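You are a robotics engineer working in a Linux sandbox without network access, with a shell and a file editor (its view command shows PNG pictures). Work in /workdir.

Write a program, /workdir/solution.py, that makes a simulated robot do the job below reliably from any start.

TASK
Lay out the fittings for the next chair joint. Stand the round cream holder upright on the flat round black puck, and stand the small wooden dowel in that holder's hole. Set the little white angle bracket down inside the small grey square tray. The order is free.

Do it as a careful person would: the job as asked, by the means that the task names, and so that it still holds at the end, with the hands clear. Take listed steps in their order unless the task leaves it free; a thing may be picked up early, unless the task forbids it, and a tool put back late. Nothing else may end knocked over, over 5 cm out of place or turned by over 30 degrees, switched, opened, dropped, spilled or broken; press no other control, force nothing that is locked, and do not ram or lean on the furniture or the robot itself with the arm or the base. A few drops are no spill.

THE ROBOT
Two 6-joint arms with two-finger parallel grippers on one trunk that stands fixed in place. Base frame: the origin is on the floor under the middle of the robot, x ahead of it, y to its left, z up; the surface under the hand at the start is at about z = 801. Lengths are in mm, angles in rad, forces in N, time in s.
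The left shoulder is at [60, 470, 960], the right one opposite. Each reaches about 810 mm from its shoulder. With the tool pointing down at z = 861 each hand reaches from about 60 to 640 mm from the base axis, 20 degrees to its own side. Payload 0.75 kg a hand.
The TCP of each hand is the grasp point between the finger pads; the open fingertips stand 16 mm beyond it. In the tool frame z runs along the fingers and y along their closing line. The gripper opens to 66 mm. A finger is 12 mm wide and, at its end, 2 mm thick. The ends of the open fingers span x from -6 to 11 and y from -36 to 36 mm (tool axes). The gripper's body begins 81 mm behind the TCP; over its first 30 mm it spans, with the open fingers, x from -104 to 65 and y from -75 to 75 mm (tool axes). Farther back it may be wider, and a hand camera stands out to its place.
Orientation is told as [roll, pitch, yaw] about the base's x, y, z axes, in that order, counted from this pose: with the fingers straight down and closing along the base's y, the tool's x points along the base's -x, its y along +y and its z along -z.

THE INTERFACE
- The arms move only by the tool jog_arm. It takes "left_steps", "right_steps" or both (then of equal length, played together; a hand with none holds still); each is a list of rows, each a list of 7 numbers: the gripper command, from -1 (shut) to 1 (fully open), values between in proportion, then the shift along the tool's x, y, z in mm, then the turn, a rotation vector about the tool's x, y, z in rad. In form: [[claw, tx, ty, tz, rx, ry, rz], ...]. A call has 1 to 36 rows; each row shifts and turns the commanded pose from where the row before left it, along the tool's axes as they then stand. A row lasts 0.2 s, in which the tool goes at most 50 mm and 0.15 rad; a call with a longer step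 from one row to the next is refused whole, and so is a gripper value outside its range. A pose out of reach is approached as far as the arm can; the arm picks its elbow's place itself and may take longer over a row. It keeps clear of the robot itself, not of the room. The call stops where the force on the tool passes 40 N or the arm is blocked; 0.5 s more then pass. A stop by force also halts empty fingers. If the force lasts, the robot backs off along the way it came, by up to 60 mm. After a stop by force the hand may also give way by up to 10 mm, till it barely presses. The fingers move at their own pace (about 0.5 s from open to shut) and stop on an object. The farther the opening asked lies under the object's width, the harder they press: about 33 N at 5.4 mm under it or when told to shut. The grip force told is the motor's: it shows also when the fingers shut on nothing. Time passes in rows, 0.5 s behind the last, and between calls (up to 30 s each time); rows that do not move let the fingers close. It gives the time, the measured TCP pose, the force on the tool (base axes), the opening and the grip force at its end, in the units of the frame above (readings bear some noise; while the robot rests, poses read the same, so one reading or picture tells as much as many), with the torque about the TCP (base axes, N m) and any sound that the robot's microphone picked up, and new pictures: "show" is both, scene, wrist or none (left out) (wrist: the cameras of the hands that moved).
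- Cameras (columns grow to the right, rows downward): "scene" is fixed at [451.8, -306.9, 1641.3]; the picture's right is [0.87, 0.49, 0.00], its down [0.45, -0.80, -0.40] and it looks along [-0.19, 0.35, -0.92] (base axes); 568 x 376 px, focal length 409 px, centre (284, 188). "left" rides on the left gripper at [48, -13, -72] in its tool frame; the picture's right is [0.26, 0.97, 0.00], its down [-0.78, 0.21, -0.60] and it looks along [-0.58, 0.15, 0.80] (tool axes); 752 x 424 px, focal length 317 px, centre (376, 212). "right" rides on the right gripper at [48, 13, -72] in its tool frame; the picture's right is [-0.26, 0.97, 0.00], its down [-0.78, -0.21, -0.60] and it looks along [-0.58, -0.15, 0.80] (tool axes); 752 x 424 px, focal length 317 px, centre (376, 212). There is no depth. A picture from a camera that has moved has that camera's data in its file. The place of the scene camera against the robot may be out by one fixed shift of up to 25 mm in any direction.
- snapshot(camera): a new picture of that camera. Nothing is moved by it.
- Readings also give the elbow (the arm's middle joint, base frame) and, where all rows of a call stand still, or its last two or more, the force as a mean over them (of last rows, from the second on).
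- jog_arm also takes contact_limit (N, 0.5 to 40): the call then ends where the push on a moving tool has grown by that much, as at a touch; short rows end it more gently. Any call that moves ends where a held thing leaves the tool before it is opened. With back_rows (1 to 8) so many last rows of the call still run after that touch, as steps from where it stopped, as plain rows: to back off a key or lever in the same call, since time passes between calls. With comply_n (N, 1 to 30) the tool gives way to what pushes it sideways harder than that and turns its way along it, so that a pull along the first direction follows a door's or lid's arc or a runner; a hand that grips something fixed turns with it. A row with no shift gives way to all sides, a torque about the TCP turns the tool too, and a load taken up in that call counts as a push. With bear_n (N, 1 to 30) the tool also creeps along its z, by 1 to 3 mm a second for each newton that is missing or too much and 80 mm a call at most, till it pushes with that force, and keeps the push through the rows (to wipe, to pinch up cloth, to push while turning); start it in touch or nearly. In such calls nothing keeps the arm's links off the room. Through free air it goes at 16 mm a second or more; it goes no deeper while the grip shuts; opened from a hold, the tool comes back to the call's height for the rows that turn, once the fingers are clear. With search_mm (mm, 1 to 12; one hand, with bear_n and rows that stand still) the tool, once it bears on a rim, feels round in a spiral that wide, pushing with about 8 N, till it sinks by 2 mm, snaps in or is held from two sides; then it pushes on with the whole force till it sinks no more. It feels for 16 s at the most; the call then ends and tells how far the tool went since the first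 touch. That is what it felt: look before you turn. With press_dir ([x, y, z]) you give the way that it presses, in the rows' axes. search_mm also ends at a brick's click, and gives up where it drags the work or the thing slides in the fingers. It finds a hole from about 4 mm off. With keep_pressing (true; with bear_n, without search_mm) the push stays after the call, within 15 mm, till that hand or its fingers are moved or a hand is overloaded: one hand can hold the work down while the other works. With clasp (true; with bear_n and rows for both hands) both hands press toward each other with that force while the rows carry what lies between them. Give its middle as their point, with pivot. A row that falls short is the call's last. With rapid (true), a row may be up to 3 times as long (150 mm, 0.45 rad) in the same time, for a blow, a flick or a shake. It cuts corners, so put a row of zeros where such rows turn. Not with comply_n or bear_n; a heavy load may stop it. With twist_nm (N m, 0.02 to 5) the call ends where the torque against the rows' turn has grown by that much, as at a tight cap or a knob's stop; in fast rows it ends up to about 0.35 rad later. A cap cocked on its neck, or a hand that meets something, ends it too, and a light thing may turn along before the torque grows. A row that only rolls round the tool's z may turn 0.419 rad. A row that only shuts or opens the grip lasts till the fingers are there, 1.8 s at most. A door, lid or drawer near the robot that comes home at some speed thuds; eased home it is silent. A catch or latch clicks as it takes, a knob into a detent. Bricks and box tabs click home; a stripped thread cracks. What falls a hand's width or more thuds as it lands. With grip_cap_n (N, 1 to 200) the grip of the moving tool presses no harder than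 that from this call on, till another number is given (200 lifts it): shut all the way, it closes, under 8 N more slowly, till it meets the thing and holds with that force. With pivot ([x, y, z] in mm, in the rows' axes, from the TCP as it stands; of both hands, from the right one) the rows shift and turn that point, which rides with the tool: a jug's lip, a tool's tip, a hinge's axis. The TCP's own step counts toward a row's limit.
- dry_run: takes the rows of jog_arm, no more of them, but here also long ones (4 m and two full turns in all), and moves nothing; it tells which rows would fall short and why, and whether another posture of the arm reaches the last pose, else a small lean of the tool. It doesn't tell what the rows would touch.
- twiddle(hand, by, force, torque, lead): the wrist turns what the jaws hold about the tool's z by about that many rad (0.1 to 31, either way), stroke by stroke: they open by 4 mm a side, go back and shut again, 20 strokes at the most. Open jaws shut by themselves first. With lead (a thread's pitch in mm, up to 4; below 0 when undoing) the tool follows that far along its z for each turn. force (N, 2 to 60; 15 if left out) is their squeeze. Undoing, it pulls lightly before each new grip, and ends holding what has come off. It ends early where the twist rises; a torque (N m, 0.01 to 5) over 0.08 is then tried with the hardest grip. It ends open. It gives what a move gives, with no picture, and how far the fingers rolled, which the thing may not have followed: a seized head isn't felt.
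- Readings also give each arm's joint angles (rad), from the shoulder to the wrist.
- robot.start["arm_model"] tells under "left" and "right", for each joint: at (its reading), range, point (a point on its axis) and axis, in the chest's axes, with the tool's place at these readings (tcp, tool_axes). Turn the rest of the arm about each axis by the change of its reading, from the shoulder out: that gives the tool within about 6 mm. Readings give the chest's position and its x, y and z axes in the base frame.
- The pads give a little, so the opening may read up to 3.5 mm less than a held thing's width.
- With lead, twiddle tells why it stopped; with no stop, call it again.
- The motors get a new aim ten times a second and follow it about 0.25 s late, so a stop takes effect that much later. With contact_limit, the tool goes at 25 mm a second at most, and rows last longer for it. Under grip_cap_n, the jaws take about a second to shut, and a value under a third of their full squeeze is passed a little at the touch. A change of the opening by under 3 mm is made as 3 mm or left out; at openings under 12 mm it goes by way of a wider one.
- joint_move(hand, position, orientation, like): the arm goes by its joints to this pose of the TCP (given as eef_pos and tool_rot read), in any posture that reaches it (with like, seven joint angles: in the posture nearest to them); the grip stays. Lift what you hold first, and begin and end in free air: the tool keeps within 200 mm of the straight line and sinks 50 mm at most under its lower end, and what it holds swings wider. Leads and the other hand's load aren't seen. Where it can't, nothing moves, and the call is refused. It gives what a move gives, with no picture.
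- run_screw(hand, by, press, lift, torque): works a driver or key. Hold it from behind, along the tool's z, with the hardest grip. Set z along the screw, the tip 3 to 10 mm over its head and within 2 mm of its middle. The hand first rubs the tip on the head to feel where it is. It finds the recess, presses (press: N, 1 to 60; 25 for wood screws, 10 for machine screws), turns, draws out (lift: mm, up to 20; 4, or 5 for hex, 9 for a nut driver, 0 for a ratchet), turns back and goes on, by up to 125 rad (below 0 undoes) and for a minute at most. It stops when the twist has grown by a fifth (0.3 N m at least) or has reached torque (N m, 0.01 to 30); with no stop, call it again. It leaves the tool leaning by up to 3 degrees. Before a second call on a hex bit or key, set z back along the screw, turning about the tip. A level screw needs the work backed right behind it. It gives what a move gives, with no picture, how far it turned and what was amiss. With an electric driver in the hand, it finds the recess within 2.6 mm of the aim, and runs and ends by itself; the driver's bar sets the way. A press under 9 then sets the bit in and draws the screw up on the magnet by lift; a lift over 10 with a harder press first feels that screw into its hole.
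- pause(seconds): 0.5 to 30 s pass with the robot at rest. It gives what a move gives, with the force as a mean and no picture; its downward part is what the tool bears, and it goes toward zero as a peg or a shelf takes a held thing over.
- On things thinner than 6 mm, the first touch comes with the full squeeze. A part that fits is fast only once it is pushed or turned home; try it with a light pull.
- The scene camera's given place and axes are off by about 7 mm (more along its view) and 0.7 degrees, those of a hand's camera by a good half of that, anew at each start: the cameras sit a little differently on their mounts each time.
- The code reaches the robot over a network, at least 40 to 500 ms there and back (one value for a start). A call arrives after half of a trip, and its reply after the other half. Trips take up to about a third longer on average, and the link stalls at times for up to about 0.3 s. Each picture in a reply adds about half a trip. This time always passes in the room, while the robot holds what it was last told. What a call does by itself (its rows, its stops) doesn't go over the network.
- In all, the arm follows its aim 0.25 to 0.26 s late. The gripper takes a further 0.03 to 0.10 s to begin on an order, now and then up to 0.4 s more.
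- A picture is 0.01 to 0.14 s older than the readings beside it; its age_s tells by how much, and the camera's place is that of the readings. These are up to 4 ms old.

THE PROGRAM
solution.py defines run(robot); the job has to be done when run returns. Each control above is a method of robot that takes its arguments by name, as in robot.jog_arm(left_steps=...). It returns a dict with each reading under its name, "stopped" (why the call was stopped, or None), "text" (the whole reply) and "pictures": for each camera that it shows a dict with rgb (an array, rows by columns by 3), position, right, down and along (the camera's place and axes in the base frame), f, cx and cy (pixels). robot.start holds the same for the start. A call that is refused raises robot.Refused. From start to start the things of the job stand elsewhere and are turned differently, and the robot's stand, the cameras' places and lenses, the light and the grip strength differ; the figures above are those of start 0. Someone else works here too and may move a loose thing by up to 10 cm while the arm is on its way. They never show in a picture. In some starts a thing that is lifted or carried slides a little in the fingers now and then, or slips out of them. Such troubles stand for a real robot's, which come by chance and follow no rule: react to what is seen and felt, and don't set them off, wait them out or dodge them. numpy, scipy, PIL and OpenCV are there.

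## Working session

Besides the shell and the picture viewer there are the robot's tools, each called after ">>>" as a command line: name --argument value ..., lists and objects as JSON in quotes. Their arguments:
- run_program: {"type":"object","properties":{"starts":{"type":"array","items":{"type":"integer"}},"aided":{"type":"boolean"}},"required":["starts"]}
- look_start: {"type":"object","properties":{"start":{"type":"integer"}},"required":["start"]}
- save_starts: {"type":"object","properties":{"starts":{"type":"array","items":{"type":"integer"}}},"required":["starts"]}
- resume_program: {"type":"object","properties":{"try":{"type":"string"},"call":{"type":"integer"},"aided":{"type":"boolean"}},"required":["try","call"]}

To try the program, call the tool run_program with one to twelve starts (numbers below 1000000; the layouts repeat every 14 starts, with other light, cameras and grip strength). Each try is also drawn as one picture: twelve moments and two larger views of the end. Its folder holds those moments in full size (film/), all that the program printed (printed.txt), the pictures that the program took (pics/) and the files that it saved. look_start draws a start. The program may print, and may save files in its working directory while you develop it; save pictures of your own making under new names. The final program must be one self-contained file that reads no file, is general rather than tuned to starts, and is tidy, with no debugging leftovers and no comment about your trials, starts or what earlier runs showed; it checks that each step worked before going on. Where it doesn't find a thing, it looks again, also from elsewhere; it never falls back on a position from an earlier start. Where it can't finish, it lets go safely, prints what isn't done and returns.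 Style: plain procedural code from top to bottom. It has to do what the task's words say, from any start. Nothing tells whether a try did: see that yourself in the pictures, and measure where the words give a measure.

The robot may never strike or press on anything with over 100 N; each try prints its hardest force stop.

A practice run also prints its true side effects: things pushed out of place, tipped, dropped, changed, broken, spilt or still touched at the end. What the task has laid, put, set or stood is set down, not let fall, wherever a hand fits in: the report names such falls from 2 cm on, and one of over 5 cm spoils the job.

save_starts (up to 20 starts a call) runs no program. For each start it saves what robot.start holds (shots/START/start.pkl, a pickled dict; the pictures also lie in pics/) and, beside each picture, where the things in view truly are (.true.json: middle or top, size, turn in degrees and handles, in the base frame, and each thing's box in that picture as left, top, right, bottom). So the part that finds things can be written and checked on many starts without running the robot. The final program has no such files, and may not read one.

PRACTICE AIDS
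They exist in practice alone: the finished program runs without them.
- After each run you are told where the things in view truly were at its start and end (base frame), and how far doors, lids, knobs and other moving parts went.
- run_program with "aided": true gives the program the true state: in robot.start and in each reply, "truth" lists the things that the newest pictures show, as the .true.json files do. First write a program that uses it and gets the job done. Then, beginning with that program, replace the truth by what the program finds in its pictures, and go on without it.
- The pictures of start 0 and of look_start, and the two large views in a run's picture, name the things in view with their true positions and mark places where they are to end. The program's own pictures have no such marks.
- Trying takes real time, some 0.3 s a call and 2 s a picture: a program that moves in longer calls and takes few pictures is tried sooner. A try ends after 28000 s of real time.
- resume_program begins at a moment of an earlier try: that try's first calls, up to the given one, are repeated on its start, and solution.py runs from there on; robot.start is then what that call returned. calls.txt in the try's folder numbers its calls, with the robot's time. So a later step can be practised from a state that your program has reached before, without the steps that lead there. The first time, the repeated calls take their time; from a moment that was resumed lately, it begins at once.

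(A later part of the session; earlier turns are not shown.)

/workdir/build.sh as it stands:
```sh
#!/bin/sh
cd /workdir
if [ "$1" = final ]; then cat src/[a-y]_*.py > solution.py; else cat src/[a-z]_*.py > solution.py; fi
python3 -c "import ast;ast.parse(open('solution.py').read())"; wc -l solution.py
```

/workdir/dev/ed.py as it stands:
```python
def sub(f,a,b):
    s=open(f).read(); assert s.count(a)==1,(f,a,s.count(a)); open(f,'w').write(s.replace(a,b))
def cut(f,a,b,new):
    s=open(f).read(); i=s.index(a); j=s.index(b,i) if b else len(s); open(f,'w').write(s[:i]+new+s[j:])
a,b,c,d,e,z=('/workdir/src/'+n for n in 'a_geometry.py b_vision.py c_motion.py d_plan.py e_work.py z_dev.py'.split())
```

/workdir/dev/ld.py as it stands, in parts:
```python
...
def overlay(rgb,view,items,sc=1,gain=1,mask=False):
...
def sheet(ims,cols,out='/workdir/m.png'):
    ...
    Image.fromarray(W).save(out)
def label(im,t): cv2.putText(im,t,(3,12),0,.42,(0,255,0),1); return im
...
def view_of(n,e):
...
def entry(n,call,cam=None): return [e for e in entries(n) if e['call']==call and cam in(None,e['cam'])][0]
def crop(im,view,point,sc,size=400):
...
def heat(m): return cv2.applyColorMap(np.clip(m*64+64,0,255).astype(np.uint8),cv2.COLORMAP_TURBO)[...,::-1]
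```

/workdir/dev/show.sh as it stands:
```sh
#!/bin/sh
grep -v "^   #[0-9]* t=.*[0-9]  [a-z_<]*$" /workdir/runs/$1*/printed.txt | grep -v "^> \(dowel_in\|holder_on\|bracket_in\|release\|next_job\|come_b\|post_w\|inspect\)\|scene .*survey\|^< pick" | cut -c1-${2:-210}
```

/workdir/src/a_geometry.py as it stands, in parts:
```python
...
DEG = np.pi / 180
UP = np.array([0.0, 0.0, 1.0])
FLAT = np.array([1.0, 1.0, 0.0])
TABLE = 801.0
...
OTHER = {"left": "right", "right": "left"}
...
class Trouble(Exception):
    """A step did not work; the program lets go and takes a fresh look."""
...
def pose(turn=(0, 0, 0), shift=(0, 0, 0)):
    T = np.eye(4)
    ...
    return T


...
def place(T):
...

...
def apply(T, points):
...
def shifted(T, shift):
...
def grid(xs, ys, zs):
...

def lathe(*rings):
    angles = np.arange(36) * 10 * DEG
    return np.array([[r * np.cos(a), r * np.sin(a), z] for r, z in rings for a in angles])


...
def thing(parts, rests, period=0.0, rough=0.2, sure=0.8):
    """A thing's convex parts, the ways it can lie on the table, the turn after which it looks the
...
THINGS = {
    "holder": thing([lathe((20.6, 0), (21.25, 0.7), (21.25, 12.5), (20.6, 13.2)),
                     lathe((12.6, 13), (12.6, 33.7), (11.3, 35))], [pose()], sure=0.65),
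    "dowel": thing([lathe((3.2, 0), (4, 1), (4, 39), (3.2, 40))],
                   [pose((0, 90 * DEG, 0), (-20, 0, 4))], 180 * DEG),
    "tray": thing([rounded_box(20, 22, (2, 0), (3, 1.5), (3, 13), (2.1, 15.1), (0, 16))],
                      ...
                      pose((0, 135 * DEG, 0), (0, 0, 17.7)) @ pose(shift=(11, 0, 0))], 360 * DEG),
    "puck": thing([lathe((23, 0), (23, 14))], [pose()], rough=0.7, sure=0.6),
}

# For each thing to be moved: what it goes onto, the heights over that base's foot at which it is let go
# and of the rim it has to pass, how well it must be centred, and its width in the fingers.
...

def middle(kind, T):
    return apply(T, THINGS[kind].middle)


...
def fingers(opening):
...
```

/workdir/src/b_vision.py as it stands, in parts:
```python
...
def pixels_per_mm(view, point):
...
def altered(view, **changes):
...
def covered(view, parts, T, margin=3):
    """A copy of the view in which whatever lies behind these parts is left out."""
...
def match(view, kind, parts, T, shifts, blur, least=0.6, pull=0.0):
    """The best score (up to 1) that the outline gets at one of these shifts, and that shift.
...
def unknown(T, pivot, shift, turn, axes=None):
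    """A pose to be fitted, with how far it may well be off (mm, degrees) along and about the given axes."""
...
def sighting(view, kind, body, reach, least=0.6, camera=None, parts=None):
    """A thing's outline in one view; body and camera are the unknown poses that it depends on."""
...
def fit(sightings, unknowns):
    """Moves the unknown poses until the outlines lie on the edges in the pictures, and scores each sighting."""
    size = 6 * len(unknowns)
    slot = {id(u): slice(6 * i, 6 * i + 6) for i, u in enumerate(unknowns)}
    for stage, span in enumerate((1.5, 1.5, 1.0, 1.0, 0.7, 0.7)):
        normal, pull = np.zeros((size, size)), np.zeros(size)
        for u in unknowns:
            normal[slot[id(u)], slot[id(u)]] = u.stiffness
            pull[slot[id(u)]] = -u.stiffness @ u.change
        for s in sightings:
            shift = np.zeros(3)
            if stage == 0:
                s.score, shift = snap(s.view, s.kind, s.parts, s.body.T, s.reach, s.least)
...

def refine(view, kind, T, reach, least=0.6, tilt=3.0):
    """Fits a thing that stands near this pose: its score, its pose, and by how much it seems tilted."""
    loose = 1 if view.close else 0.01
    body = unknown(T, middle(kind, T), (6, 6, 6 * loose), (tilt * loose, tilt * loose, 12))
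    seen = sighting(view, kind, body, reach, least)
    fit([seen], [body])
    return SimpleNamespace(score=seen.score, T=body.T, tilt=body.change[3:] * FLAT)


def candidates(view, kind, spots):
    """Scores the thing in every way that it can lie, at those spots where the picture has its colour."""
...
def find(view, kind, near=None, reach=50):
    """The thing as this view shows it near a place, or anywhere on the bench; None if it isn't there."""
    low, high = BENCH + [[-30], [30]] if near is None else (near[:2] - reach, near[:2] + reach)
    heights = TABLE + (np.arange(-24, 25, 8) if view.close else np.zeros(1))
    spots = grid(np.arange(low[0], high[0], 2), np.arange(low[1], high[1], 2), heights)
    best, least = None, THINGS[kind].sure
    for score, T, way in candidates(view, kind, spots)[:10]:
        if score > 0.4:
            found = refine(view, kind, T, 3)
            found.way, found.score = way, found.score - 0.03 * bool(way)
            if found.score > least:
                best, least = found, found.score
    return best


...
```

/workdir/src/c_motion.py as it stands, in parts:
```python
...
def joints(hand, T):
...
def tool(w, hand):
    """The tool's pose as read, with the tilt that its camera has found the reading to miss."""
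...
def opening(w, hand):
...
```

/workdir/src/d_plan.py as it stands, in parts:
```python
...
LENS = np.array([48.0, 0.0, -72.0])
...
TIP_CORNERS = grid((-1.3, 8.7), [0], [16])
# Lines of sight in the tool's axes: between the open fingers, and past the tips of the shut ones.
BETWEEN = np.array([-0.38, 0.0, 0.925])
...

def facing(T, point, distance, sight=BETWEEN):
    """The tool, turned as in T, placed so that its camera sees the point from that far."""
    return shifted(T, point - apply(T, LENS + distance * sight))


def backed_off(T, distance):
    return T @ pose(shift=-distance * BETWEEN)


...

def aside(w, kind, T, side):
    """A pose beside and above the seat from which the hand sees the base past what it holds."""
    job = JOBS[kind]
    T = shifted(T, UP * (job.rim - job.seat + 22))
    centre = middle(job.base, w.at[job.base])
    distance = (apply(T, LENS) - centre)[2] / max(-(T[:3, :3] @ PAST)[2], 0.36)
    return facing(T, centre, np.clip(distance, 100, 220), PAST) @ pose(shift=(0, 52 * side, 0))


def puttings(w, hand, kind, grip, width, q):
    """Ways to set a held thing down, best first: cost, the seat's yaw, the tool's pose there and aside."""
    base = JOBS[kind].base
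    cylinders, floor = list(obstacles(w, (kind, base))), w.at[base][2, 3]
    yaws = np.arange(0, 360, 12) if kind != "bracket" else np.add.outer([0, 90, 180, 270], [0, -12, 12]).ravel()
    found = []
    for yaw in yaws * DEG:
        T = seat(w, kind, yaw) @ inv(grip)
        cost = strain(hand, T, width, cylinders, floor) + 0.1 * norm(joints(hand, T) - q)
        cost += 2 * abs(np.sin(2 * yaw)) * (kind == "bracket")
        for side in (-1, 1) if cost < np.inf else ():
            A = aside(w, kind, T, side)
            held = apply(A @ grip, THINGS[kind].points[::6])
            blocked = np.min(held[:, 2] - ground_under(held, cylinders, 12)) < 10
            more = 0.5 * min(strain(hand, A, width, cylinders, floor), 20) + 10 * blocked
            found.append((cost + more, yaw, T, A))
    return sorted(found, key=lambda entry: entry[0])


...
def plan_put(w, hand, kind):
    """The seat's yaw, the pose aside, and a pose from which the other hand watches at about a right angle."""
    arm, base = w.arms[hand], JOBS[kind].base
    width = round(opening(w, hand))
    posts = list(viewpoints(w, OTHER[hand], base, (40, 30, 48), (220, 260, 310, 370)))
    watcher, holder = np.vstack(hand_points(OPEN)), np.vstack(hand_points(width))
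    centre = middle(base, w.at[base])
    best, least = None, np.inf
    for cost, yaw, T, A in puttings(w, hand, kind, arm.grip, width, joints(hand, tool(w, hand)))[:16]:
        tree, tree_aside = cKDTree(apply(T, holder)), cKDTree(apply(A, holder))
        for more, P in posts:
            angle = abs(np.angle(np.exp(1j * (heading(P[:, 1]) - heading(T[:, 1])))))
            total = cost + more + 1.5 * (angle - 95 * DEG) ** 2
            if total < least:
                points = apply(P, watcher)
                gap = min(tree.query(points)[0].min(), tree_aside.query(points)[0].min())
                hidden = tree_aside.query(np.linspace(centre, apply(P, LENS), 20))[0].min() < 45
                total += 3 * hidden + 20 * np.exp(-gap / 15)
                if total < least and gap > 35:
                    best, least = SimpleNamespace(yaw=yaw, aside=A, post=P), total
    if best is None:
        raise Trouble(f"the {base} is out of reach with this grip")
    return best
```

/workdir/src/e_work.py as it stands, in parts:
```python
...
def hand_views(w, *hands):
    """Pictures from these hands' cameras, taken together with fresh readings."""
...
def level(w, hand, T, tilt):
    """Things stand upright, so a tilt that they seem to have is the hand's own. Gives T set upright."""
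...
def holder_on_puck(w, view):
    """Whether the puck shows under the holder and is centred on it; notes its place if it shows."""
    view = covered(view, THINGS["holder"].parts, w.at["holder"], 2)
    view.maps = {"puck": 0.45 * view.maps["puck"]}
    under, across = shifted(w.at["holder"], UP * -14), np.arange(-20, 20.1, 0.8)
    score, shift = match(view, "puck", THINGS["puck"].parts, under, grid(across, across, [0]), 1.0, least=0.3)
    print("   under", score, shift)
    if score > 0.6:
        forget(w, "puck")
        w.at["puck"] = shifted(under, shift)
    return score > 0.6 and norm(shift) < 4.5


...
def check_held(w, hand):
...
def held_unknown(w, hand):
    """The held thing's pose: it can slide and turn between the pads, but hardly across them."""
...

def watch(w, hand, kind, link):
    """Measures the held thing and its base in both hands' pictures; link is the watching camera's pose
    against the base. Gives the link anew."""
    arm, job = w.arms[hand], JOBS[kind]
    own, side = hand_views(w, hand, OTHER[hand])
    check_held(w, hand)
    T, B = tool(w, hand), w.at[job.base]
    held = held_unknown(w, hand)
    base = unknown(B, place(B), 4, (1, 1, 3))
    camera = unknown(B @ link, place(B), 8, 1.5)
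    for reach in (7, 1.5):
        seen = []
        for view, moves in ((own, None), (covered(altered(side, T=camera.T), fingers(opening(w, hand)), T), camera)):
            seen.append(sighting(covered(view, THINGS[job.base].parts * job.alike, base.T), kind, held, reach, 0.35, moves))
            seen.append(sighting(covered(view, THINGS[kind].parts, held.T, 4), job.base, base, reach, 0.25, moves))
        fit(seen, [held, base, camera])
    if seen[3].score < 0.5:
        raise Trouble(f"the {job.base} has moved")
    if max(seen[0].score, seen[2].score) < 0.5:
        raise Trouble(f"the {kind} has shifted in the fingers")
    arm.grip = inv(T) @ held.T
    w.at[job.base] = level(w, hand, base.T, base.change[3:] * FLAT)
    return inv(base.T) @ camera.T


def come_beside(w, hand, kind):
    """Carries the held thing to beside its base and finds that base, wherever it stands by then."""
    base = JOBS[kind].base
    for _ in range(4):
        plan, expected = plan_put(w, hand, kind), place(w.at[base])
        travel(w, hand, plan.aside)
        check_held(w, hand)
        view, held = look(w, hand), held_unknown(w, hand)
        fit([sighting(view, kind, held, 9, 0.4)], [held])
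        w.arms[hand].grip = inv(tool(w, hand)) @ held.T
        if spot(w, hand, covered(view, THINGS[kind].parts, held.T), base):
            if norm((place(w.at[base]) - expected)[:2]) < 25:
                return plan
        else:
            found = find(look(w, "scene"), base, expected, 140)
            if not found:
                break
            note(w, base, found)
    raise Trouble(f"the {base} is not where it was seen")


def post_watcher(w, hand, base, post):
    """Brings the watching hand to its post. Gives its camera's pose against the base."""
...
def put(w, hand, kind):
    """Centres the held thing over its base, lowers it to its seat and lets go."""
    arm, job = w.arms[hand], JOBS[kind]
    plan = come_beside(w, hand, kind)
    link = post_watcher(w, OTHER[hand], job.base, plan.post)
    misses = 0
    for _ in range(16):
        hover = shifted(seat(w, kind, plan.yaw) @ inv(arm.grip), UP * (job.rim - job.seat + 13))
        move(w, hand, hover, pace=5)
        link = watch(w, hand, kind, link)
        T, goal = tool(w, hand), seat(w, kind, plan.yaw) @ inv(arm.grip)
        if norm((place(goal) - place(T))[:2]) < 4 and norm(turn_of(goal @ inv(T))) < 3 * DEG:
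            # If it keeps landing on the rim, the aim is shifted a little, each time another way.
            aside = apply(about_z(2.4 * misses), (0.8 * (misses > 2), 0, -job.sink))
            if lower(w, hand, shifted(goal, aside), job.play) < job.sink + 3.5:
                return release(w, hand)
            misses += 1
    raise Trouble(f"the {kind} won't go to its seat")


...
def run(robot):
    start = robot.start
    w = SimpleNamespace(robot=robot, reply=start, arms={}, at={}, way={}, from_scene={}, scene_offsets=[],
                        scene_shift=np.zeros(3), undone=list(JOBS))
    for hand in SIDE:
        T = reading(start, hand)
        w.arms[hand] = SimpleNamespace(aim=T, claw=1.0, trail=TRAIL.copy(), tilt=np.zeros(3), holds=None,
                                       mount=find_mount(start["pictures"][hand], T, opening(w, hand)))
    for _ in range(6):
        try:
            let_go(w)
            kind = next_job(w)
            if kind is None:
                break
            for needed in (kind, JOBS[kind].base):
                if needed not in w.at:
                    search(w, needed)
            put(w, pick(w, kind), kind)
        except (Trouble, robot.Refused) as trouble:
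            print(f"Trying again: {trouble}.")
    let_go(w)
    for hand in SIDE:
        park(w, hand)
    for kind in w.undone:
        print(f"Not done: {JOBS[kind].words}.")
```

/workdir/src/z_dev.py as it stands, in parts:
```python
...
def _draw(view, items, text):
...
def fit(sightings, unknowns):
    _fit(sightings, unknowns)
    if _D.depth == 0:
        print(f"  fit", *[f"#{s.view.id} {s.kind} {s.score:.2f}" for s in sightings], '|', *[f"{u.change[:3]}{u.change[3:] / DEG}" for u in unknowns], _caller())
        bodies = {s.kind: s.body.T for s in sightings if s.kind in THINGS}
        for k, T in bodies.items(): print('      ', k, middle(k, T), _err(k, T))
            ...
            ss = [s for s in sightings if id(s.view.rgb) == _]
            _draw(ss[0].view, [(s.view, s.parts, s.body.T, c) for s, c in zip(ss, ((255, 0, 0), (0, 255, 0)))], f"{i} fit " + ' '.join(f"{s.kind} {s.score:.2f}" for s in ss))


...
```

```bash
cd /workdir; ls runs; dev/show.sh 013_start0 | head -150; cat dev/d3.py
```

```text
002_start0
003_start0
004_start0
005_start8
008_start0
009_start0
010_start0
010_start3
011_start0
011_start3
012_start0
013_start0
013_start1
  fit #0 fingers 0.99 | [ 3.1  2.  -9.2][-0.1 -0.   0.1] find_mount
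  fit #0 fingers 0.97 | [ 0.6 -3.9  0.2][ 0.2  0.2 -0.4] find_mount
  find #8 left holder 0.1s 0.91 way 0 [322.9  65.9 817.8] tilt [-0.6  0.6  0. ] true [322.  64. 819.] err [ 0.9  1.9 -1.2] spot<inspect<next_job
< dowel_in_holder = False
   under 0.31829408 [ -9.6 -12.8   0. ]
< holder_on_puck = False
< next_job = dowel
> pick dowel
  find #11 left dowel 0.2s 1.00 way 0 [379.8 146.  808.1] tilt [-0.1  0.8  0. ] true [380. 150. 805.] err [-0.2 -4.   3.1] spot<approach<pick
  fit #15 dowel 1.00 | [-1.   0.1 -0.6][-0.  -0.1 -0.1] refine<pick
       dowel [380.1 146.2 807.8] true [380. 150. 805.] err [ 0.1 -3.8  2.8]
  fit #19 dowel 1.00 | [-1.   0.2 -0.6][ 0.  -0.3 -0. ] refine<pick
       dowel [379.  146.4 807.2] true [380. 150. 805.] err [-1.  -3.6  2.2]
   #28 lower [358.8 146.4 811.6] 0.6/22.2 1.0/20.2 0.1/17.9 0.2/15.9 0.7/15.3 1.1/11.5 1.7/7.8 1.9/5.5 1.4/5.5 F [-13.5, 17.5, 14.1] pick
> put left dowel
  fit #36 dowel 0.97 | [-0.   0.1 -0.4][-0.8  0.9  0. ] come_beside<put
       dowel [350.6 176.8 856.3] true [352. 176. 859.] err [-1.4  0.8 -2.7]
  find #36 left holder 0.1s 0.88 way 0 [321.1  66.2 814. ] tilt [0.4 0.3 0. ] true [322.  64. 819.] err [-0.9  2.2 -5. ] spot<come_beside<put
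  find #39 right holder 0.1s 0.88 way 0 [313.5  39.6 798.9] tilt [-3.2 -0.5  0. ] true [322.  64. 819.] err [ -8.5 -24.4 -20.1] post_watcher<put
  fit #41 dowel 0.98 #41 holder 0.67 #41 dowel 0.94 #41 holder 0.86 | [0.9 1.2 0.6][ 1.  -0.4 -0. ] [ 0.3 -0.7  1.8][ 0.1 -0.   0.1] [ 0.5 -2.1  0.8][ 0.4  0.3 -0. ] watch<put
       dowel [322.9  65.9 864.5] true [323.  65. 867.] err [-0.1  0.9 -2.5]
       holder [321.8  65.1 816.4] true [322.  64. 819.] err [-0.2  1.1 -2.6]
  fit #41 dowel 0.98 #41 holder 0.67 #41 dowel 0.94 #41 holder 0.87 | [0.8 1.2 0.6][ 0.9 -0.3 -0. ] [ 0.2 -0.8  1.7][0.2 0.  0.1] [ 0.2 -1.9  0.5][ 0.3  0.4 -0.1] watch<put
       dowel [322.8  65.8 864.5] true [323.  65. 867.] err [-0.2  0.8 -2.5]
       holder [321.7  65.  816.3] true [322.  64. 819.] err [-0.3  1.  -2.7]
   #64 lower [327.8  71.3 855.9] 1.5/28.0 1.4/27.6 1.2/27.0 1.2/26.8 0.5/26.8 1.0/25.3 1.0/25.2 0.8/25.2 0.3/25.2 0.1/24.5 0.9/20.0 0.8/20.0 0.8/20.0 0.4/19.8 0.7/19.9 2.1/19.0 1.4/18.3 0.9/18.1 0.6/18.0 0.4/17
  fit #67 dowel 0.98 #67 holder 0.51 #67 dowel 0.95 #67 holder 0.86 | [0.3 0.3 0.3][ 0.6 -0.5  0. ] [-0.3  1.   0.6][0.1 0.2 0.2] [ 0.5 -0.8 -1.1][0.3 0.5 0. ] watch<put
       dowel [321.6  65.2 866.9] true [322.  63. 869.] err [-0.4  2.2 -2.1]
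       holder [321.5  65.8 816.9] true [321.  64. 819.] err [ 0.5  1.8 -2.1]
  fit #67 dowel 0.98 #67 holder 0.51 #67 dowel 0.95 #67 holder 0.86 | [0.3 0.3 0.3][ 0.5 -0.4  0. ] [-0.3  1.   0.5][ 0.1  0.2 -0.2] [ 0.5 -1.  -1.1][0.2 0.5 0.1] watch<put
       dowel [321.5  65.2 866.9] true [322.  63. 869.] err [-0.5  2.2 -2.1]
       holder [321.5  65.8 816.8] true [321.  64. 819.] err [ 0.5  1.8 -2.2]
   #109 lower [327.6  71.9 856.1] 2.9/31.1 3.3/30.7 2.1/29.6 1.5/26.8 1.7/26.8 1.5/26.8 1.3/26.9 0.9/28.2 1.1/28.2 1.4/28.3 1.4/28.2 0.6/27.2 0.9/25.1 1.1/24.8 1.1/24.7 0.8/24.7 1.2/24.0 0.5/21.9 0.5/21.7 1.0/2
  find #124 left holder 0.1s 0.89 way 0 [323.2  67.  817.8] tilt [-0.7  0.7  0. ] true [322.  64. 819.] err [ 1.2  3.  -1.2] spot<inspect<next_job
< dowel_in_holder = True
   under 0.30162063 [ -6.4 -13.6   0. ]
< holder_on_puck = False
< next_job = holder
> pick holder
  find #131 right holder 0.1s 0.88 way 0 [315.2  49.3 808.6] tilt [-2.6 -2.1 -0. ] true [322.  64. 819.] err [ -6.8 -14.7 -10.4] spot<approach<pick
  fit #134 holder 0.87 | [0.9 3.1 0. ][ 0.2 -0.3 -2.6] refine<pick
       holder [313.   56.1 811.6] true [322.  64. 819.] err [-9.  -7.9 -7.4]
  fit #137 holder 0.91 | [3.5 2.3 0.5][ 0.1 -0.8 -1.2] refine<pick
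       holder [316.1  58.2 812. ] true [322.  64. 819.] err [-5.9 -5.8 -7. ]
   #149 lower [315.7  55.8 830.1] 8.9/10.4 5.0/9.7 2.0/10.0 1.8/8.9 1.6/7.5 2.8/7.6 2.0/7.2 0.9/5.8 1.0/5.4 2.0/4.1 0.8/1.0 1.0/-1.6 F [-2.6, -6.3, 4.3] pick
> put right holder
  fit #158 holder 0.91 | [0.6 2.2 1.8][ 0.6 -0.2 -0. ] come_beside<put
       holder [ 557.3 -126.7  855.3] true [ 565. -128.  864.] err [-7.7  1.3 -8.7]
  find #158 right puck 0.1s 0.69 way 0 [513.1 -92.2 786.6] tilt [-0.4  2.4  0. ] true [520. -93. 808.] err [ -6.9   0.8 -21.4] spot<come_beside<put
  find #161 left puck 0.1s 0.98 way 0 [522.8 -97.9 808.8] tilt [ 0.2  1.1 -0. ] true [520. -93. 808.] err [ 2.8 -4.9  0.8] post_watcher<put
  fit #165 holder 0.89 #165 puck 0.97 #165 holder 0.86 #165 puck 0.91 | [ 0.6  0.7 -0.8][ 0.4 -0.4 -0.1] [-0.1 -0.6 14.7][ 0.3 -0.1 -0.9] [ 4.9 -1.6  8.6][ 0.2 -0.4  0.1] watch<put
       holder [518.7 -88.8 826.2] true [525. -90. 834.] err [-6.3  1.2 -7.8]
       puck [516.5 -92.2 799.8] true [520. -93. 809.] err [-3.5  0.8 -9.2]
  fit #165 holder 0.88 #165 puck 0.97 #165 holder 0.94 #165 puck 0.99 | [ 0.6  0.8 -0.9][ 0.5 -0.4 -0.1] [-0.1 -0.5 14.7][ 0.1 -0.1 -0.8] [ 4.5 -1.4  8.6][ 0.4 -0.2  0. ] watch<put
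       holder [518.7 -88.7 826.1] true [525. -90. 834.] err [-6.3  1.3 -7.9]
       puck [516.4 -92.1 799.8] true [520. -93. 809.] err [-3.6  0.9 -9.2]
   #181 lower [514.2 -97.  835.7] 4.6/7.1 4.6/6.9 3.3/7.2 1.9/7.3 1.2/7.4 1.6/7.0 2.5/7.6 2.4/7.6 1.9/7.6 1.4/7.5 2.1/7.4 2.0/7.1 1.7/7.0 0.9/7.3 0.6/7.1 0.6/7.1 F [9.1, 5.1, 11.8] put
  find #197 right holder 0.0s 0.74 way 0 [534.  -86.5 844.6] tilt [-4.  -2.5  0. ] true [523. -93. 833.] err [11.   6.5 11.6] spot<inspect<next_job
< dowel_in_holder = True
   under 0.86354846 [-3.2 -0.8  0. ]
< holder_on_puck = True
  find #200 right tray 0.4s 0.99 way 0 [ 444.4 -251.7  809.3] tilt [-3.7  0.6  0. ] true [ 441. -238.  809.] err [  3.4 -13.7   0.3] spot<inspect<next_job
  find #200 right bracket 1.2s NONE bracket_in_tray<next_job
< bracket_in_tray = False
< next_job = bracket
> pick bracket
  find #203 right bracket 0.5s 0.98 way 0 [ 378.  -268.4  809.8] tilt [-5.   1.1 -0. ] true [ 362. -256.  812.] err [ 16.  -12.4  -2.2] spot<approach<pick
  fit #206 bracket 0.99 | [-5.1 -1.   1.8][-0.1 -0.7  0.2] refine<pick
       bracket [ 374.9 -260.4  810.5] true [ 362. -256.  812.] err [12.9 -4.4 -1.5]
  fit #209 bracket 0.99 | [-4.3  0.4  2.2][ 0.1 -0.8  0.2] refine<pick
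       bracket [ 369.8 -259.9  812.4] true [ 362. -256.  812.] err [ 7.8 -3.9  0.4]
   #215 lower [ 373.4 -251.1  830.9] 0.8/10.2 0.8/8.9 0.8/6.8 0.7/4.8 1.1/2.7 0.8/0.5 F [0.4, 1.2, 5.8] pick
> put right bracket
  fit #223 bracket 0.99 | [ 1.3 -0.3  1. ][-0.1 -0.5  0.1] come_beside<put
       bracket [ 439.3 -305.7  850.8] true [ 436. -302.  851.] err [ 3.3 -3.7 -0.2]
  find #223 right tray 0.3s 0.90 way 0 [ 444.3 -242.2  796.9] tilt [-2.1  1.9  0. ] true [ 441. -238.  809.] err [  3.3  -4.2 -12.1] spot<come_beside<put
  find #226 left tray 0.3s 0.82 way 0 [ 442.2 -258.2  801.6] tilt [0.7 0.3 0. ] true [ 441. -238.  809.] err [  1.2 -20.2  -7.4] post_watcher<put
  fit #228 bracket 0.99 #228 tray 0.99 #228 bracket 0.51 #228 tray 0.69 | [ 0.9 -0.5 -0.9][ 0.2  0.8 -0.3] [-0.1 -3.2 11.8][-1.4 -0.2 -1.7] [ 4.9 -0.6 10.6][-5.3 -0.2  4. ] watch<put
       bracket [ 448.1 -239.3  831.9] true [ 442. -235.  833.] err [ 6.1 -4.3 -1.1]
       tray [ 446.5 -242.6  810.9] true [ 441. -238.  809.] err [ 5.5 -4.6  1.9]
  fit #228 bracket 0.99 #228 tray 0.99 #228 bracket 0.33 #228 tray 0.71 | [ 0.5 -0.4 -0.7][ 0.  -0.2 -0.1] [ 0.1 -3.3 11.6][-0.9 -0.6 -1.5] [ 2.7 -1.8 10. ][-3.3  0.6  2.3] watch<put
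       bracket [ 447.9 -239.1  832.1] true [ 442. -235.  833.] err [ 5.9 -4.1 -0.9]
       tray [ 446.6 -242.8  810.7] true [ 441. -238.  809.] err [ 5.6 -4.8  1.7]
   #243 lower [ 447.8 -232.5  830.7] 3.1/17.8 0.8/15.4 0.5/15.2 0.3/14.7 0.4/11.1 1.3/7.6 1.7/5.2 1.4/5.2 2.1/4.8 2.1/4.5 1.7/4.3 1.1/4.3 1.0/4.2 0.9/4.2 0.6/3.9 F [-0.7, -4.3, 9.4] put
  find #258 right holder 0.0s 0.70 way 0 [534.8 -86.8 844.1] tilt [-3.8 -3.2  0. ] true [523. -93. 833.] err [11.8  6.2 11.1] spot<inspect<next_job
< dowel_in_holder = True
   under 0.83932084 [-3.2 -0.8  0. ]
< holder_on_puck = True
  find #261 right tray 0.4s 0.99 way 0 [ 443.6 -252.1  809.4] tilt [-4.   0.6  0. ] true [ 440. -238.  809.] err [  3.6 -14.1   0.4] spot<inspect<next_job
  find #261 right bracket 1.2s 0.96 way 0 [ 448.1 -244.6  811. ] tilt [-2.7 -0.3 -0. ] true [ 441. -239.  817.] err [ 7.1 -5.6 -6. ] bracket_in_tray<next_job
< bracket_in_tray = True
< next_job = None
calls 264 cpu 16
from ld import *
ims=[]
def poly(n,R,h): return np.array([[R*np.cos(a),R*np.sin(a),z] for z in (0,h) for a in np.arange(n)*2*np.pi/n])
for run,call in (('013_start0',161),('013_start1',161),('013_start1',164)):
    e=entry(run,call); v=view_of(run,e)
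    for n in (8,9,10):
        THINGS['puck']=thing([poly(n,24,14)],[pose()],360/n*DEG,rough=.3,sure=.5)
        f=find(v,'puck',place(e['at']['puck'])); c=middle('puck',f.T); sc=np.clip(6/pixels_per_mm(v,c),1,5)
        print(run,call,n,f.score,c-e['truth']['puck']['centre'],heading(f.T[:,0])/DEG-e['truth']['puck']['yaw'],f.tilt/DEG)
        ims.append(label(crop(overlay(v.rgb,v,[(THINGS['puck'].parts,f.T,(255,0,0))],sc=sc,gain=2),v,c,sc,400),f"{n} {f.score:.2f}"))
    for k,call in {161:[],164:[]}.get(0,[]): pass
for run,call,k in (('013_start0',258,'holder'),('013_start0',200,'tray'),('013_start1',204,'tray')):
    e=entry(run,call); v=view_of(run,e); f=find(v,k,place(e['at'][k])); c=middle(k,f.T); sc=np.clip(5/pixels_per_mm(v,c),1,5)
    ims.append(label(crop(overlay(v.rgb,v,[(THINGS[k].parts,f.T,(255,0,0))],sc=sc,gain=1.2),v,c,sc,400),f"{k} {f.score:.2f}"))
sheet(ims,3)
```

```bash
cd /workdir/dev; cat > d4.py <<'E'
from ld import *
ims=[]
for run,call in (('013_start0',197),('013_start0',258)):
    e=entry(run,call); v=view_of(run,e); k='holder'
    f=find(v,k,place(e['at'][k])); c=middle(k,f.T); sc=np.clip(5/pixels_per_mm(v,c),1,5)
    print(f.score,c,place(v.T),f.tilt/DEG, norm(c-place(v.T)))
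    ims.append(label(crop(overlay(v.rgb,v,[(THINGS[k].parts,f.T,(255,0,0))],sc=sc,gain=1.0),v,c,sc,400),f"{k} {f.score:.2f}"))
    ims.append(crop(overlay(heat(v.maps[k]),v,[(THINGS[k].parts,f.T,(255,255,255))],sc=sc,gain=1.0),v,c,sc,400))
    g=f
    for i in range(4):
        g=refine(v,k,g.T,3); print('  ',g.score,middle(k,g.T),g.tilt/DEG,norm(middle(k,g.T)-place(v.T)))
    ims.append(label(crop(overlay(v.rgb,v,[(THINGS[k].parts,g.T,(255,0,0))],sc=sc,gain=1.0),v,c,sc,400),f"{k} {g.score:.2f}"))
    for s,T,w in candidates(v,k,grid(np.arange(470,570,2),np.arange(-140,-40,2),TABLE+np.arange(-24,25,8)))[:4]: print('cand',s,middle(k,T))
sheet(ims,3)
E
python3 d4.py
```

```text
0.7348152 [533.95 -86.49 844.6 ] [356.79 -53.16 905.9 ] [-3.93 -2.4   0.  ] 190.40862177003882
   0.8033361 [532.38 -86.24 845.26] [-0.63 -1.49 -0.  ] 188.69109047419178
   0.8000412 [532.12 -86.19 845.39] [-0.11 -0.08  0.  ] 188.39320697088513
   0.8146889 [531.92 -86.17 845.48] [-0.04 -0.16 -0.  ] 188.18165569870374
   0.8148056 [531.97 -86.2  845.47] [ 0.03 -0.12 -0.  ] 188.23468517104595
cand 0.75257134 [538.  -88.  842.5]
cand 0.6913486 [562.  -92.  842.5]
cand 0.21679223 [ 566.  -106.   818.5]
cand 0.16311142 [ 548.  -106.   842.5]
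0.6983919 [534.9  -86.84 843.99] [357.16 -53.04 904.73] [-3.86 -3.1   0.  ] 190.85111510870843
   0.78799313 [532.76 -86.32 844.89] [-0.85 -0.99  0.  ] 188.4815585092292
   0.8121754 [531.78 -86.08 845.29] [-0.16 -0.62  0.  ] 187.39799398570523
   0.81806666 [531.31 -86.01 845.43] [-0.41  0.36  0.  ] 186.90440592514443
   0.81674796 [531.33 -86.05 845.45] [ 0.2  -0.07 -0.  ] 186.9211342937826
cand 0.7367722 [534.  -86.  842.5]
cand 0.6674121 [560.  -92.  842.5]
cand 0.20755261 [ 568.  -102.   834.5]
cand 0.15348086 [478.  -74.  842.5]
```

View /workdir/m.png

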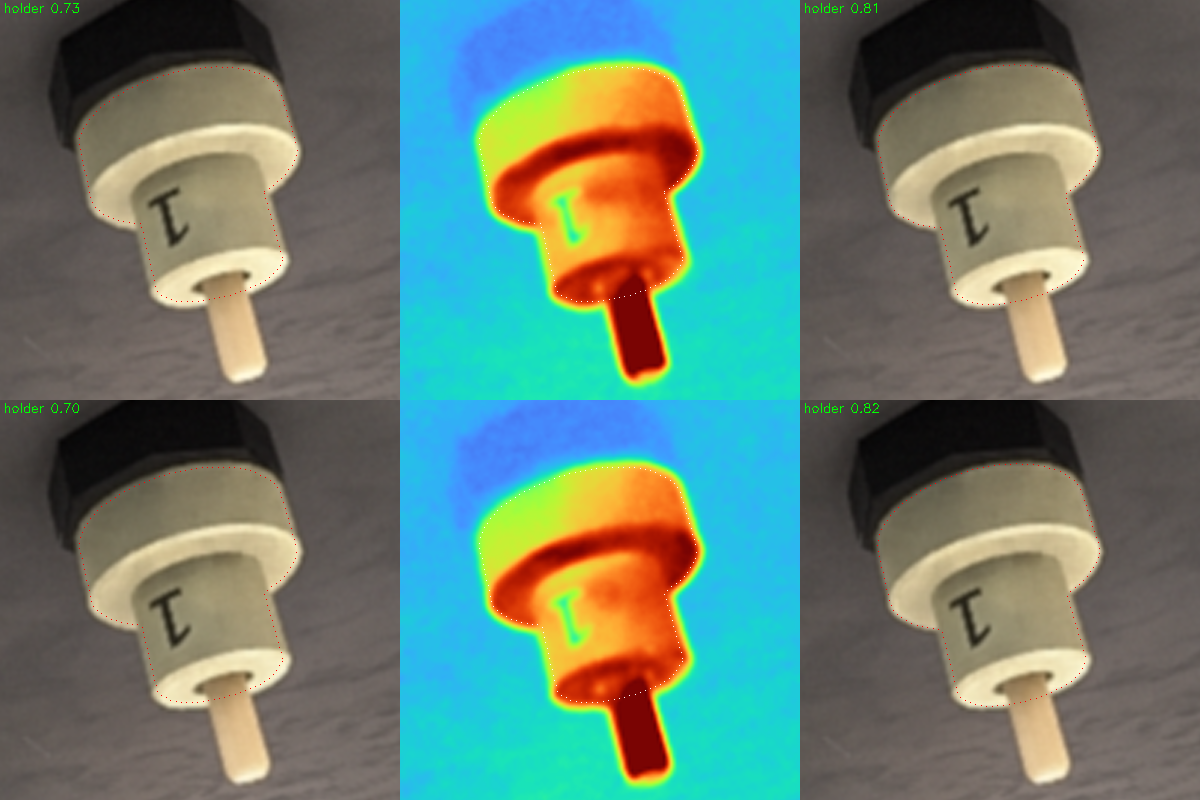

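```bash
cd /workdir/dev; cat > /tmp/e1.py <<'E'
import sys; sys.path.insert(0,'/workdir/dev')
from ed import *
sub(a,'''def lathe(*rings):
    angles = np.arange(36) * 10 * DEG
''','''def lathe(*rings, sides=36):
    angles = np.arange(sides) * 2 * np.pi / sides
''')
sub(a,'''thing([lathe((23, 0), (23, 14))], [pose()], rough=0.7, sure=0.6),''','''thing([lathe((24, 0), (24, 14), sides=8)], [pose()], 45 * DEG, rough=0.4, sure=0.7),''')
cut(a,'# For each thing to be moved','def middle','''# For each thing to be moved: what it goes onto; the heights, over that base's foot, of its seat and of the rim
# that it has to pass; how far under the seat to aim, how far over it to let go at most, and how well to centre it;
# whether the other hand has to watch, and whether thing and base are so alike in colour that they blend.
JOBS = {
    "dowel": SimpleNamespace(base="holder", seat=17.0, rim=35.0, sink=0.0, spare=3.5, play=0.7, watched=True,
                             alike=True, words="the dowel does not stand in the holder"),
    "holder": SimpleNamespace(base="puck", seat=14.0, rim=14.0, sink=6.0, spare=4.5, play=1.5, watched=True,
                              alike=False, words="the holder does not stand on the puck"),
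    "bracket": SimpleNamespace(base="tray", seat=5.0, rim=16.0, sink=8.0, spare=6.0, play=1.5, watched=False,
                               alike=False, words="the bracket is not in the tray"),
}


''')
sub(b,'enumerate((1.5, 1.5, 1.0, 1.0, 0.7, 0.7))','enumerate((2.0, 2.0, 1.5, 1.5, 1.5, 1.0, 1.0, 1.0, 0.7, 0.7))')
sub(b,'np.arange(-24, 25, 8)','np.arange(-24, 41, 8)')
sub(b,'def refine(view, kind, T, reach, least=0.6, tilt=3.0)','def refine(view, kind, T, reach, least=0.6, tilt=3.5)')
cut(d,'# Lines of sight','def facing','''# The line of sight between the open fingers, in the tool's axes.
BETWEEN = np.array([-0.38, 0.0, 0.925])


''')
cut(d,'def facing','def backed_off','''def facing(T, point, distance):
    """The tool, turned as in T, placed so that its camera sees the point from that far."""
    return shifted(T, point - apply(T, LENS + distance * BETWEEN))


''')
cut(d,'def aside','def puttings','''def aside(w, hand, kind, T, side):
    """A pose beside and above the seat from which the hand sees the base past what it holds, and how far
    that pose lies over the one with the best view."""
    job = JOBS[kind]
    T = shifted(T, UP * (job.rim - job.seat + 24))
    lens = T @ w.arms[hand].mount
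    to_base = middle(job.base, w.at[job.base]) - place(lens)
    sight = lens[:3, :3] @ (0.48 * side, -0.3, 1)
    shift = to_base - sight * np.clip(to_base[2] / min(sight[2], -0.01), 145, 200)
    excess = max(-shift[2], 0)
    return shifted(T, shift + UP * excess), excess


''')
sub(d,'A = aside(w, kind, T, side)','A, excess = aside(w, hand, kind, T, side)')
sub(d,'20) + 10 * blocked','20) + 10 * blocked + excess / 40')
sub(d,'''    width = round(opening(w, hand))
    posts =''','''    width = round(opening(w, hand))
    ways = puttings(w, hand, kind, arm.grip, width, joints(hand, tool(w, hand)))[:16]
    if ways and not JOBS[kind].watched:
        return SimpleNamespace(yaw=ways[0][1], aside=ways[0][3])
    posts =''')
sub(d,'in puttings(w, hand, kind, arm.grip, width, joints(hand, tool(w, hand)))[:16]:','in ways:')
sub(e,'''    score, shift = match(view, "puck", THINGS["puck"].parts, under, grid(across, across, [0]), 1.0, least=0.3)
    print("   under", score, shift)
''','''    score, shift = match(view, "puck", [lathe((23, 0), (23, 14))], under, grid(across, across, [0]), 1.0, least=0.3)
''')
cut(e,'def watch','def come_beside','''def watch(w, hand, kind, link):
    """Measures the held thing and its base in the hand's own picture and in that of the other hand, if it watches;
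    link is the watching camera's pose against the base. Gives the link anew."""
    arm, job = w.arms[hand], JOBS[kind]
    own, *others = hand_views(w, hand, OTHER[hand]) if job.watched else hand_views(w, hand)
    check_held(w, hand)
    T, B = tool(w, hand), w.at[job.base]
    held = held_unknown(w, hand)
    base = unknown(B, place(B), 4, (1, 1, 3))
    camera = unknown(B @ link, place(B), 8, 1.5)
    for reach in (7, 1.5):
        of_held, of_base = [], []
        sides = [(covered(altered(view, T=camera.T), fingers(opening(w, hand)), T), camera) for view in others]
        for view, moves in [(own, None)] + sides:
            clear = covered(view, THINGS[job.base].parts, base.T) if job.alike else view
            of_held.append(sighting(clear, kind, held, reach, 0.35, moves))
            of_base.append(sighting(covered(view, THINGS[kind].parts, held.T, 4), job.base, base, reach, 0.25, moves))
        fit(of_held + of_base, [held, base, camera])
    if of_base[-1].score < 0.5:
        raise Trouble(f"the {job.base} has moved")
    if max(seen.score for seen in of_held) < 0.5:
        raise Trouble(f"the {kind} has shifted in the fingers")
    arm.grip = inv(T) @ held.T
    w.at[job.base] = level(w, hand, base.T, base.change[3:] * FLAT)
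    return inv(base.T) @ camera.T


''')
sub(e,'link = post_watcher(w, OTHER[hand], job.base, plan.post)','link = post_watcher(w, OTHER[hand], job.base, plan.post) if job.watched else pose()')
sub(e,'job.seat + 13))','job.seat + 14))')
sub(e,'< job.sink + 3.5:','< job.sink + job.spare:')
sub(e,'for _ in range(6):\n        try','for _ in range(10):\n        try')
sub(z,"            _draw(ss[0].view, [(s.view, s.parts, s.body.T, c) for s, c in zip(ss, ((255, 0, 0), (0, 255, 0)))]","            _draw(ss[0].view, [(s.view, s.parts, s.body.T, c) for s, c in zip(ss, ((255, 0, 0), (0, 255, 0)))]")
E
python3 /tmp/e1.py; cd ..; ./build.sh; cd dev; python3 d4.py; cat t_scene.py t_plan.py
```

```text
1241 solution.py
0.83033764 [529.42 -85.23 846.43] [356.79 -53.16 905.9 ] [-4.55 -3.95  0.  ] 185.37884353588208
   0.82424545 [531.18 -86.04 845.75] [-0.4  -0.17  0.  ] 187.38554786644787
   0.8203685 [531.62 -86.07 845.58] [ 0.17 -0.11 -0.  ] 187.84813206822037
   0.8030852 [532.03 -86.18 845.45] [-0.05  0.15  0.  ] 188.2954360161653
   0.8101615 [532.03 -86.18 845.44] [-0.15 -0.06  0.  ] 188.30172841530063
cand 0.75257134 [538.  -88.  842.5]
cand 0.6913486 [562.  -92.  842.5]
cand 0.21679223 [ 566.  -106.   818.5]
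cand 0.16311142 [ 548.  -106.   842.5]
0.8366855 [529.44 -85.87 846.15] [357.16 -53.04 904.73] [-4.3  -3.48  0.  ] 184.9104330491581
   0.82066983 [531.07 -85.98 845.54] [-0.6  -0.73 -0.  ] 186.63673076339344
   0.8175372 [531.35 -86.04 845.43] [-0.14 -0.14  0.  ] 186.94924622475241
   0.8179685 [531.33 -86.02 845.45] [ 0.06 -0.28 -0.  ] 186.91756773370562
   0.8202716 [531.14 -86.02 845.52] [-0.01  0.1  -0.  ] 186.7130924502281
cand 0.7367722 [534.  -86.  842.5]
cand 0.6674121 [560.  -92.  842.5]
cand 0.20755261 [ 568.  -102.   834.5]
cand 0.15348086 [478.  -74.  842.5]
from ld import *
res={k:[] for k in THINGS}; bad=[]
for s in range(int(sys.argv[1]),int(sys.argv[2])):
    r=pickle.load(open(f'../shots/{s}/start.pkl','rb')); p=r['pictures']['scene']; v=make_view(p,camera_pose(p)); tr=truth_of(s)
    for k in THINGS:
        t=time.time(); f=find(v,k); dt=time.time()-t
        tt=tr.get(k) or truth_of(s%14).get(k)
        if f is None: print(s,k,'none',k in tr); d=np.array([99,99]); 
        else:
            d=middle(k,f.T)[:2]-tt['centre'][:2]; res[k].append([f.score,norm(d),dt,f.way])
        if f is None or norm(d)>30 or f.score<.7:
            if f: print(s,k,'score',round(f.score,2),d,'visible',k in tr,f.way)
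            im=overlay(p['rgb'],v,[(THINGS[k].parts,f.T,(255,0,0))] if f else [],sc=3,gain=1.3)
            for c in ([tt['centre']]+([middle(k,f.T)] if f and norm(d)>30 else [])):
                u=(project(v,np.array(c,float))*3).astype(int).clip(0,[1700,1120]); bad.append(label(np.pad(im,((100,100),(100,100),(0,0)))[u[1]:u[1]+200,u[0]:u[0]+200].copy(),f'{s} {k} {f.score if f else 0:.2f}'))
for k in res: print(k); print(np.percentile(res[k],[0,5,50,95,100],axis=0))
if bad: sheet(bad[:60],10)
from ld import *
def world(s,hand0=None):
    r=dict(pickle.load(open(f'../shots/{s}/start.pkl','rb')))
    w=SimpleNamespace(reply=r,arms={h:SimpleNamespace(tilt=np.zeros(3),holds=None) for h in SIDE},at={},way={},from_scene={})
    for k,t in truth_of(s).items():
        yaw=t['yaw']*DEG+(np.pi/2 if k=='dowel' else 0); w.at[k]=shifted(about_z(yaw)@THINGS[k].rests[0],[*t['centre'][:2],801]); w.way[k]=0
    return w
def desc(h,T): 
    q=joints(h,T); z=T[:3,2]; yaw=heading(T[:,1])-np.pi/2; lean=np.arctan2(z[:2]@[np.cos(yaw),np.sin(yaw)],-z[2])
    return f"{h[0]} yaw {np.angle(np.exp(1j*yaw))/DEG:4.0f} lean {lean/DEG:3.0f} q {q.round(1)}"
def setpose(w,h,T,wd):
    w.reply[h+'_eef_pos']=place(T); w.reply[h+'_tool_rot']=Rotation.from_matrix(T[:3,:3]*(-1,1,-1)).as_euler('xyz'); w.reply[h+'_grip_width']=wd
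if __name__=='__main__':
  for s in range(14):
    w=world(s); print('layout',s)
    for k in JOBS:
        t=time.time(); p=plan_pick(w,k); t1=time.time(); a=w.arms[p.hand]; a.grip=inv(p.T)@p.D; setpose(w,p.hand,p.T,p.width)
        u=plan_put(w,p.hand,k); T=seat(w,k,u.yaw)@inv(a.grip); o=OTHER[p.hand]
        print(f"  {k:7s} {t1-t:.1f}+{time.time()-t1:.1f}s c={p.cost:.1f}",desc(p.hand,p.T),'->',desc(p.hand,T),'| post',desc(o,u.post)[:20],int(norm(apply(u.post,LENS)-place(T))),(place(u.aside)-place(T)).round())
        if k=='dowel': del w.at[k]
        else: w.at[k]=seat(w,k,u.yaw)
```

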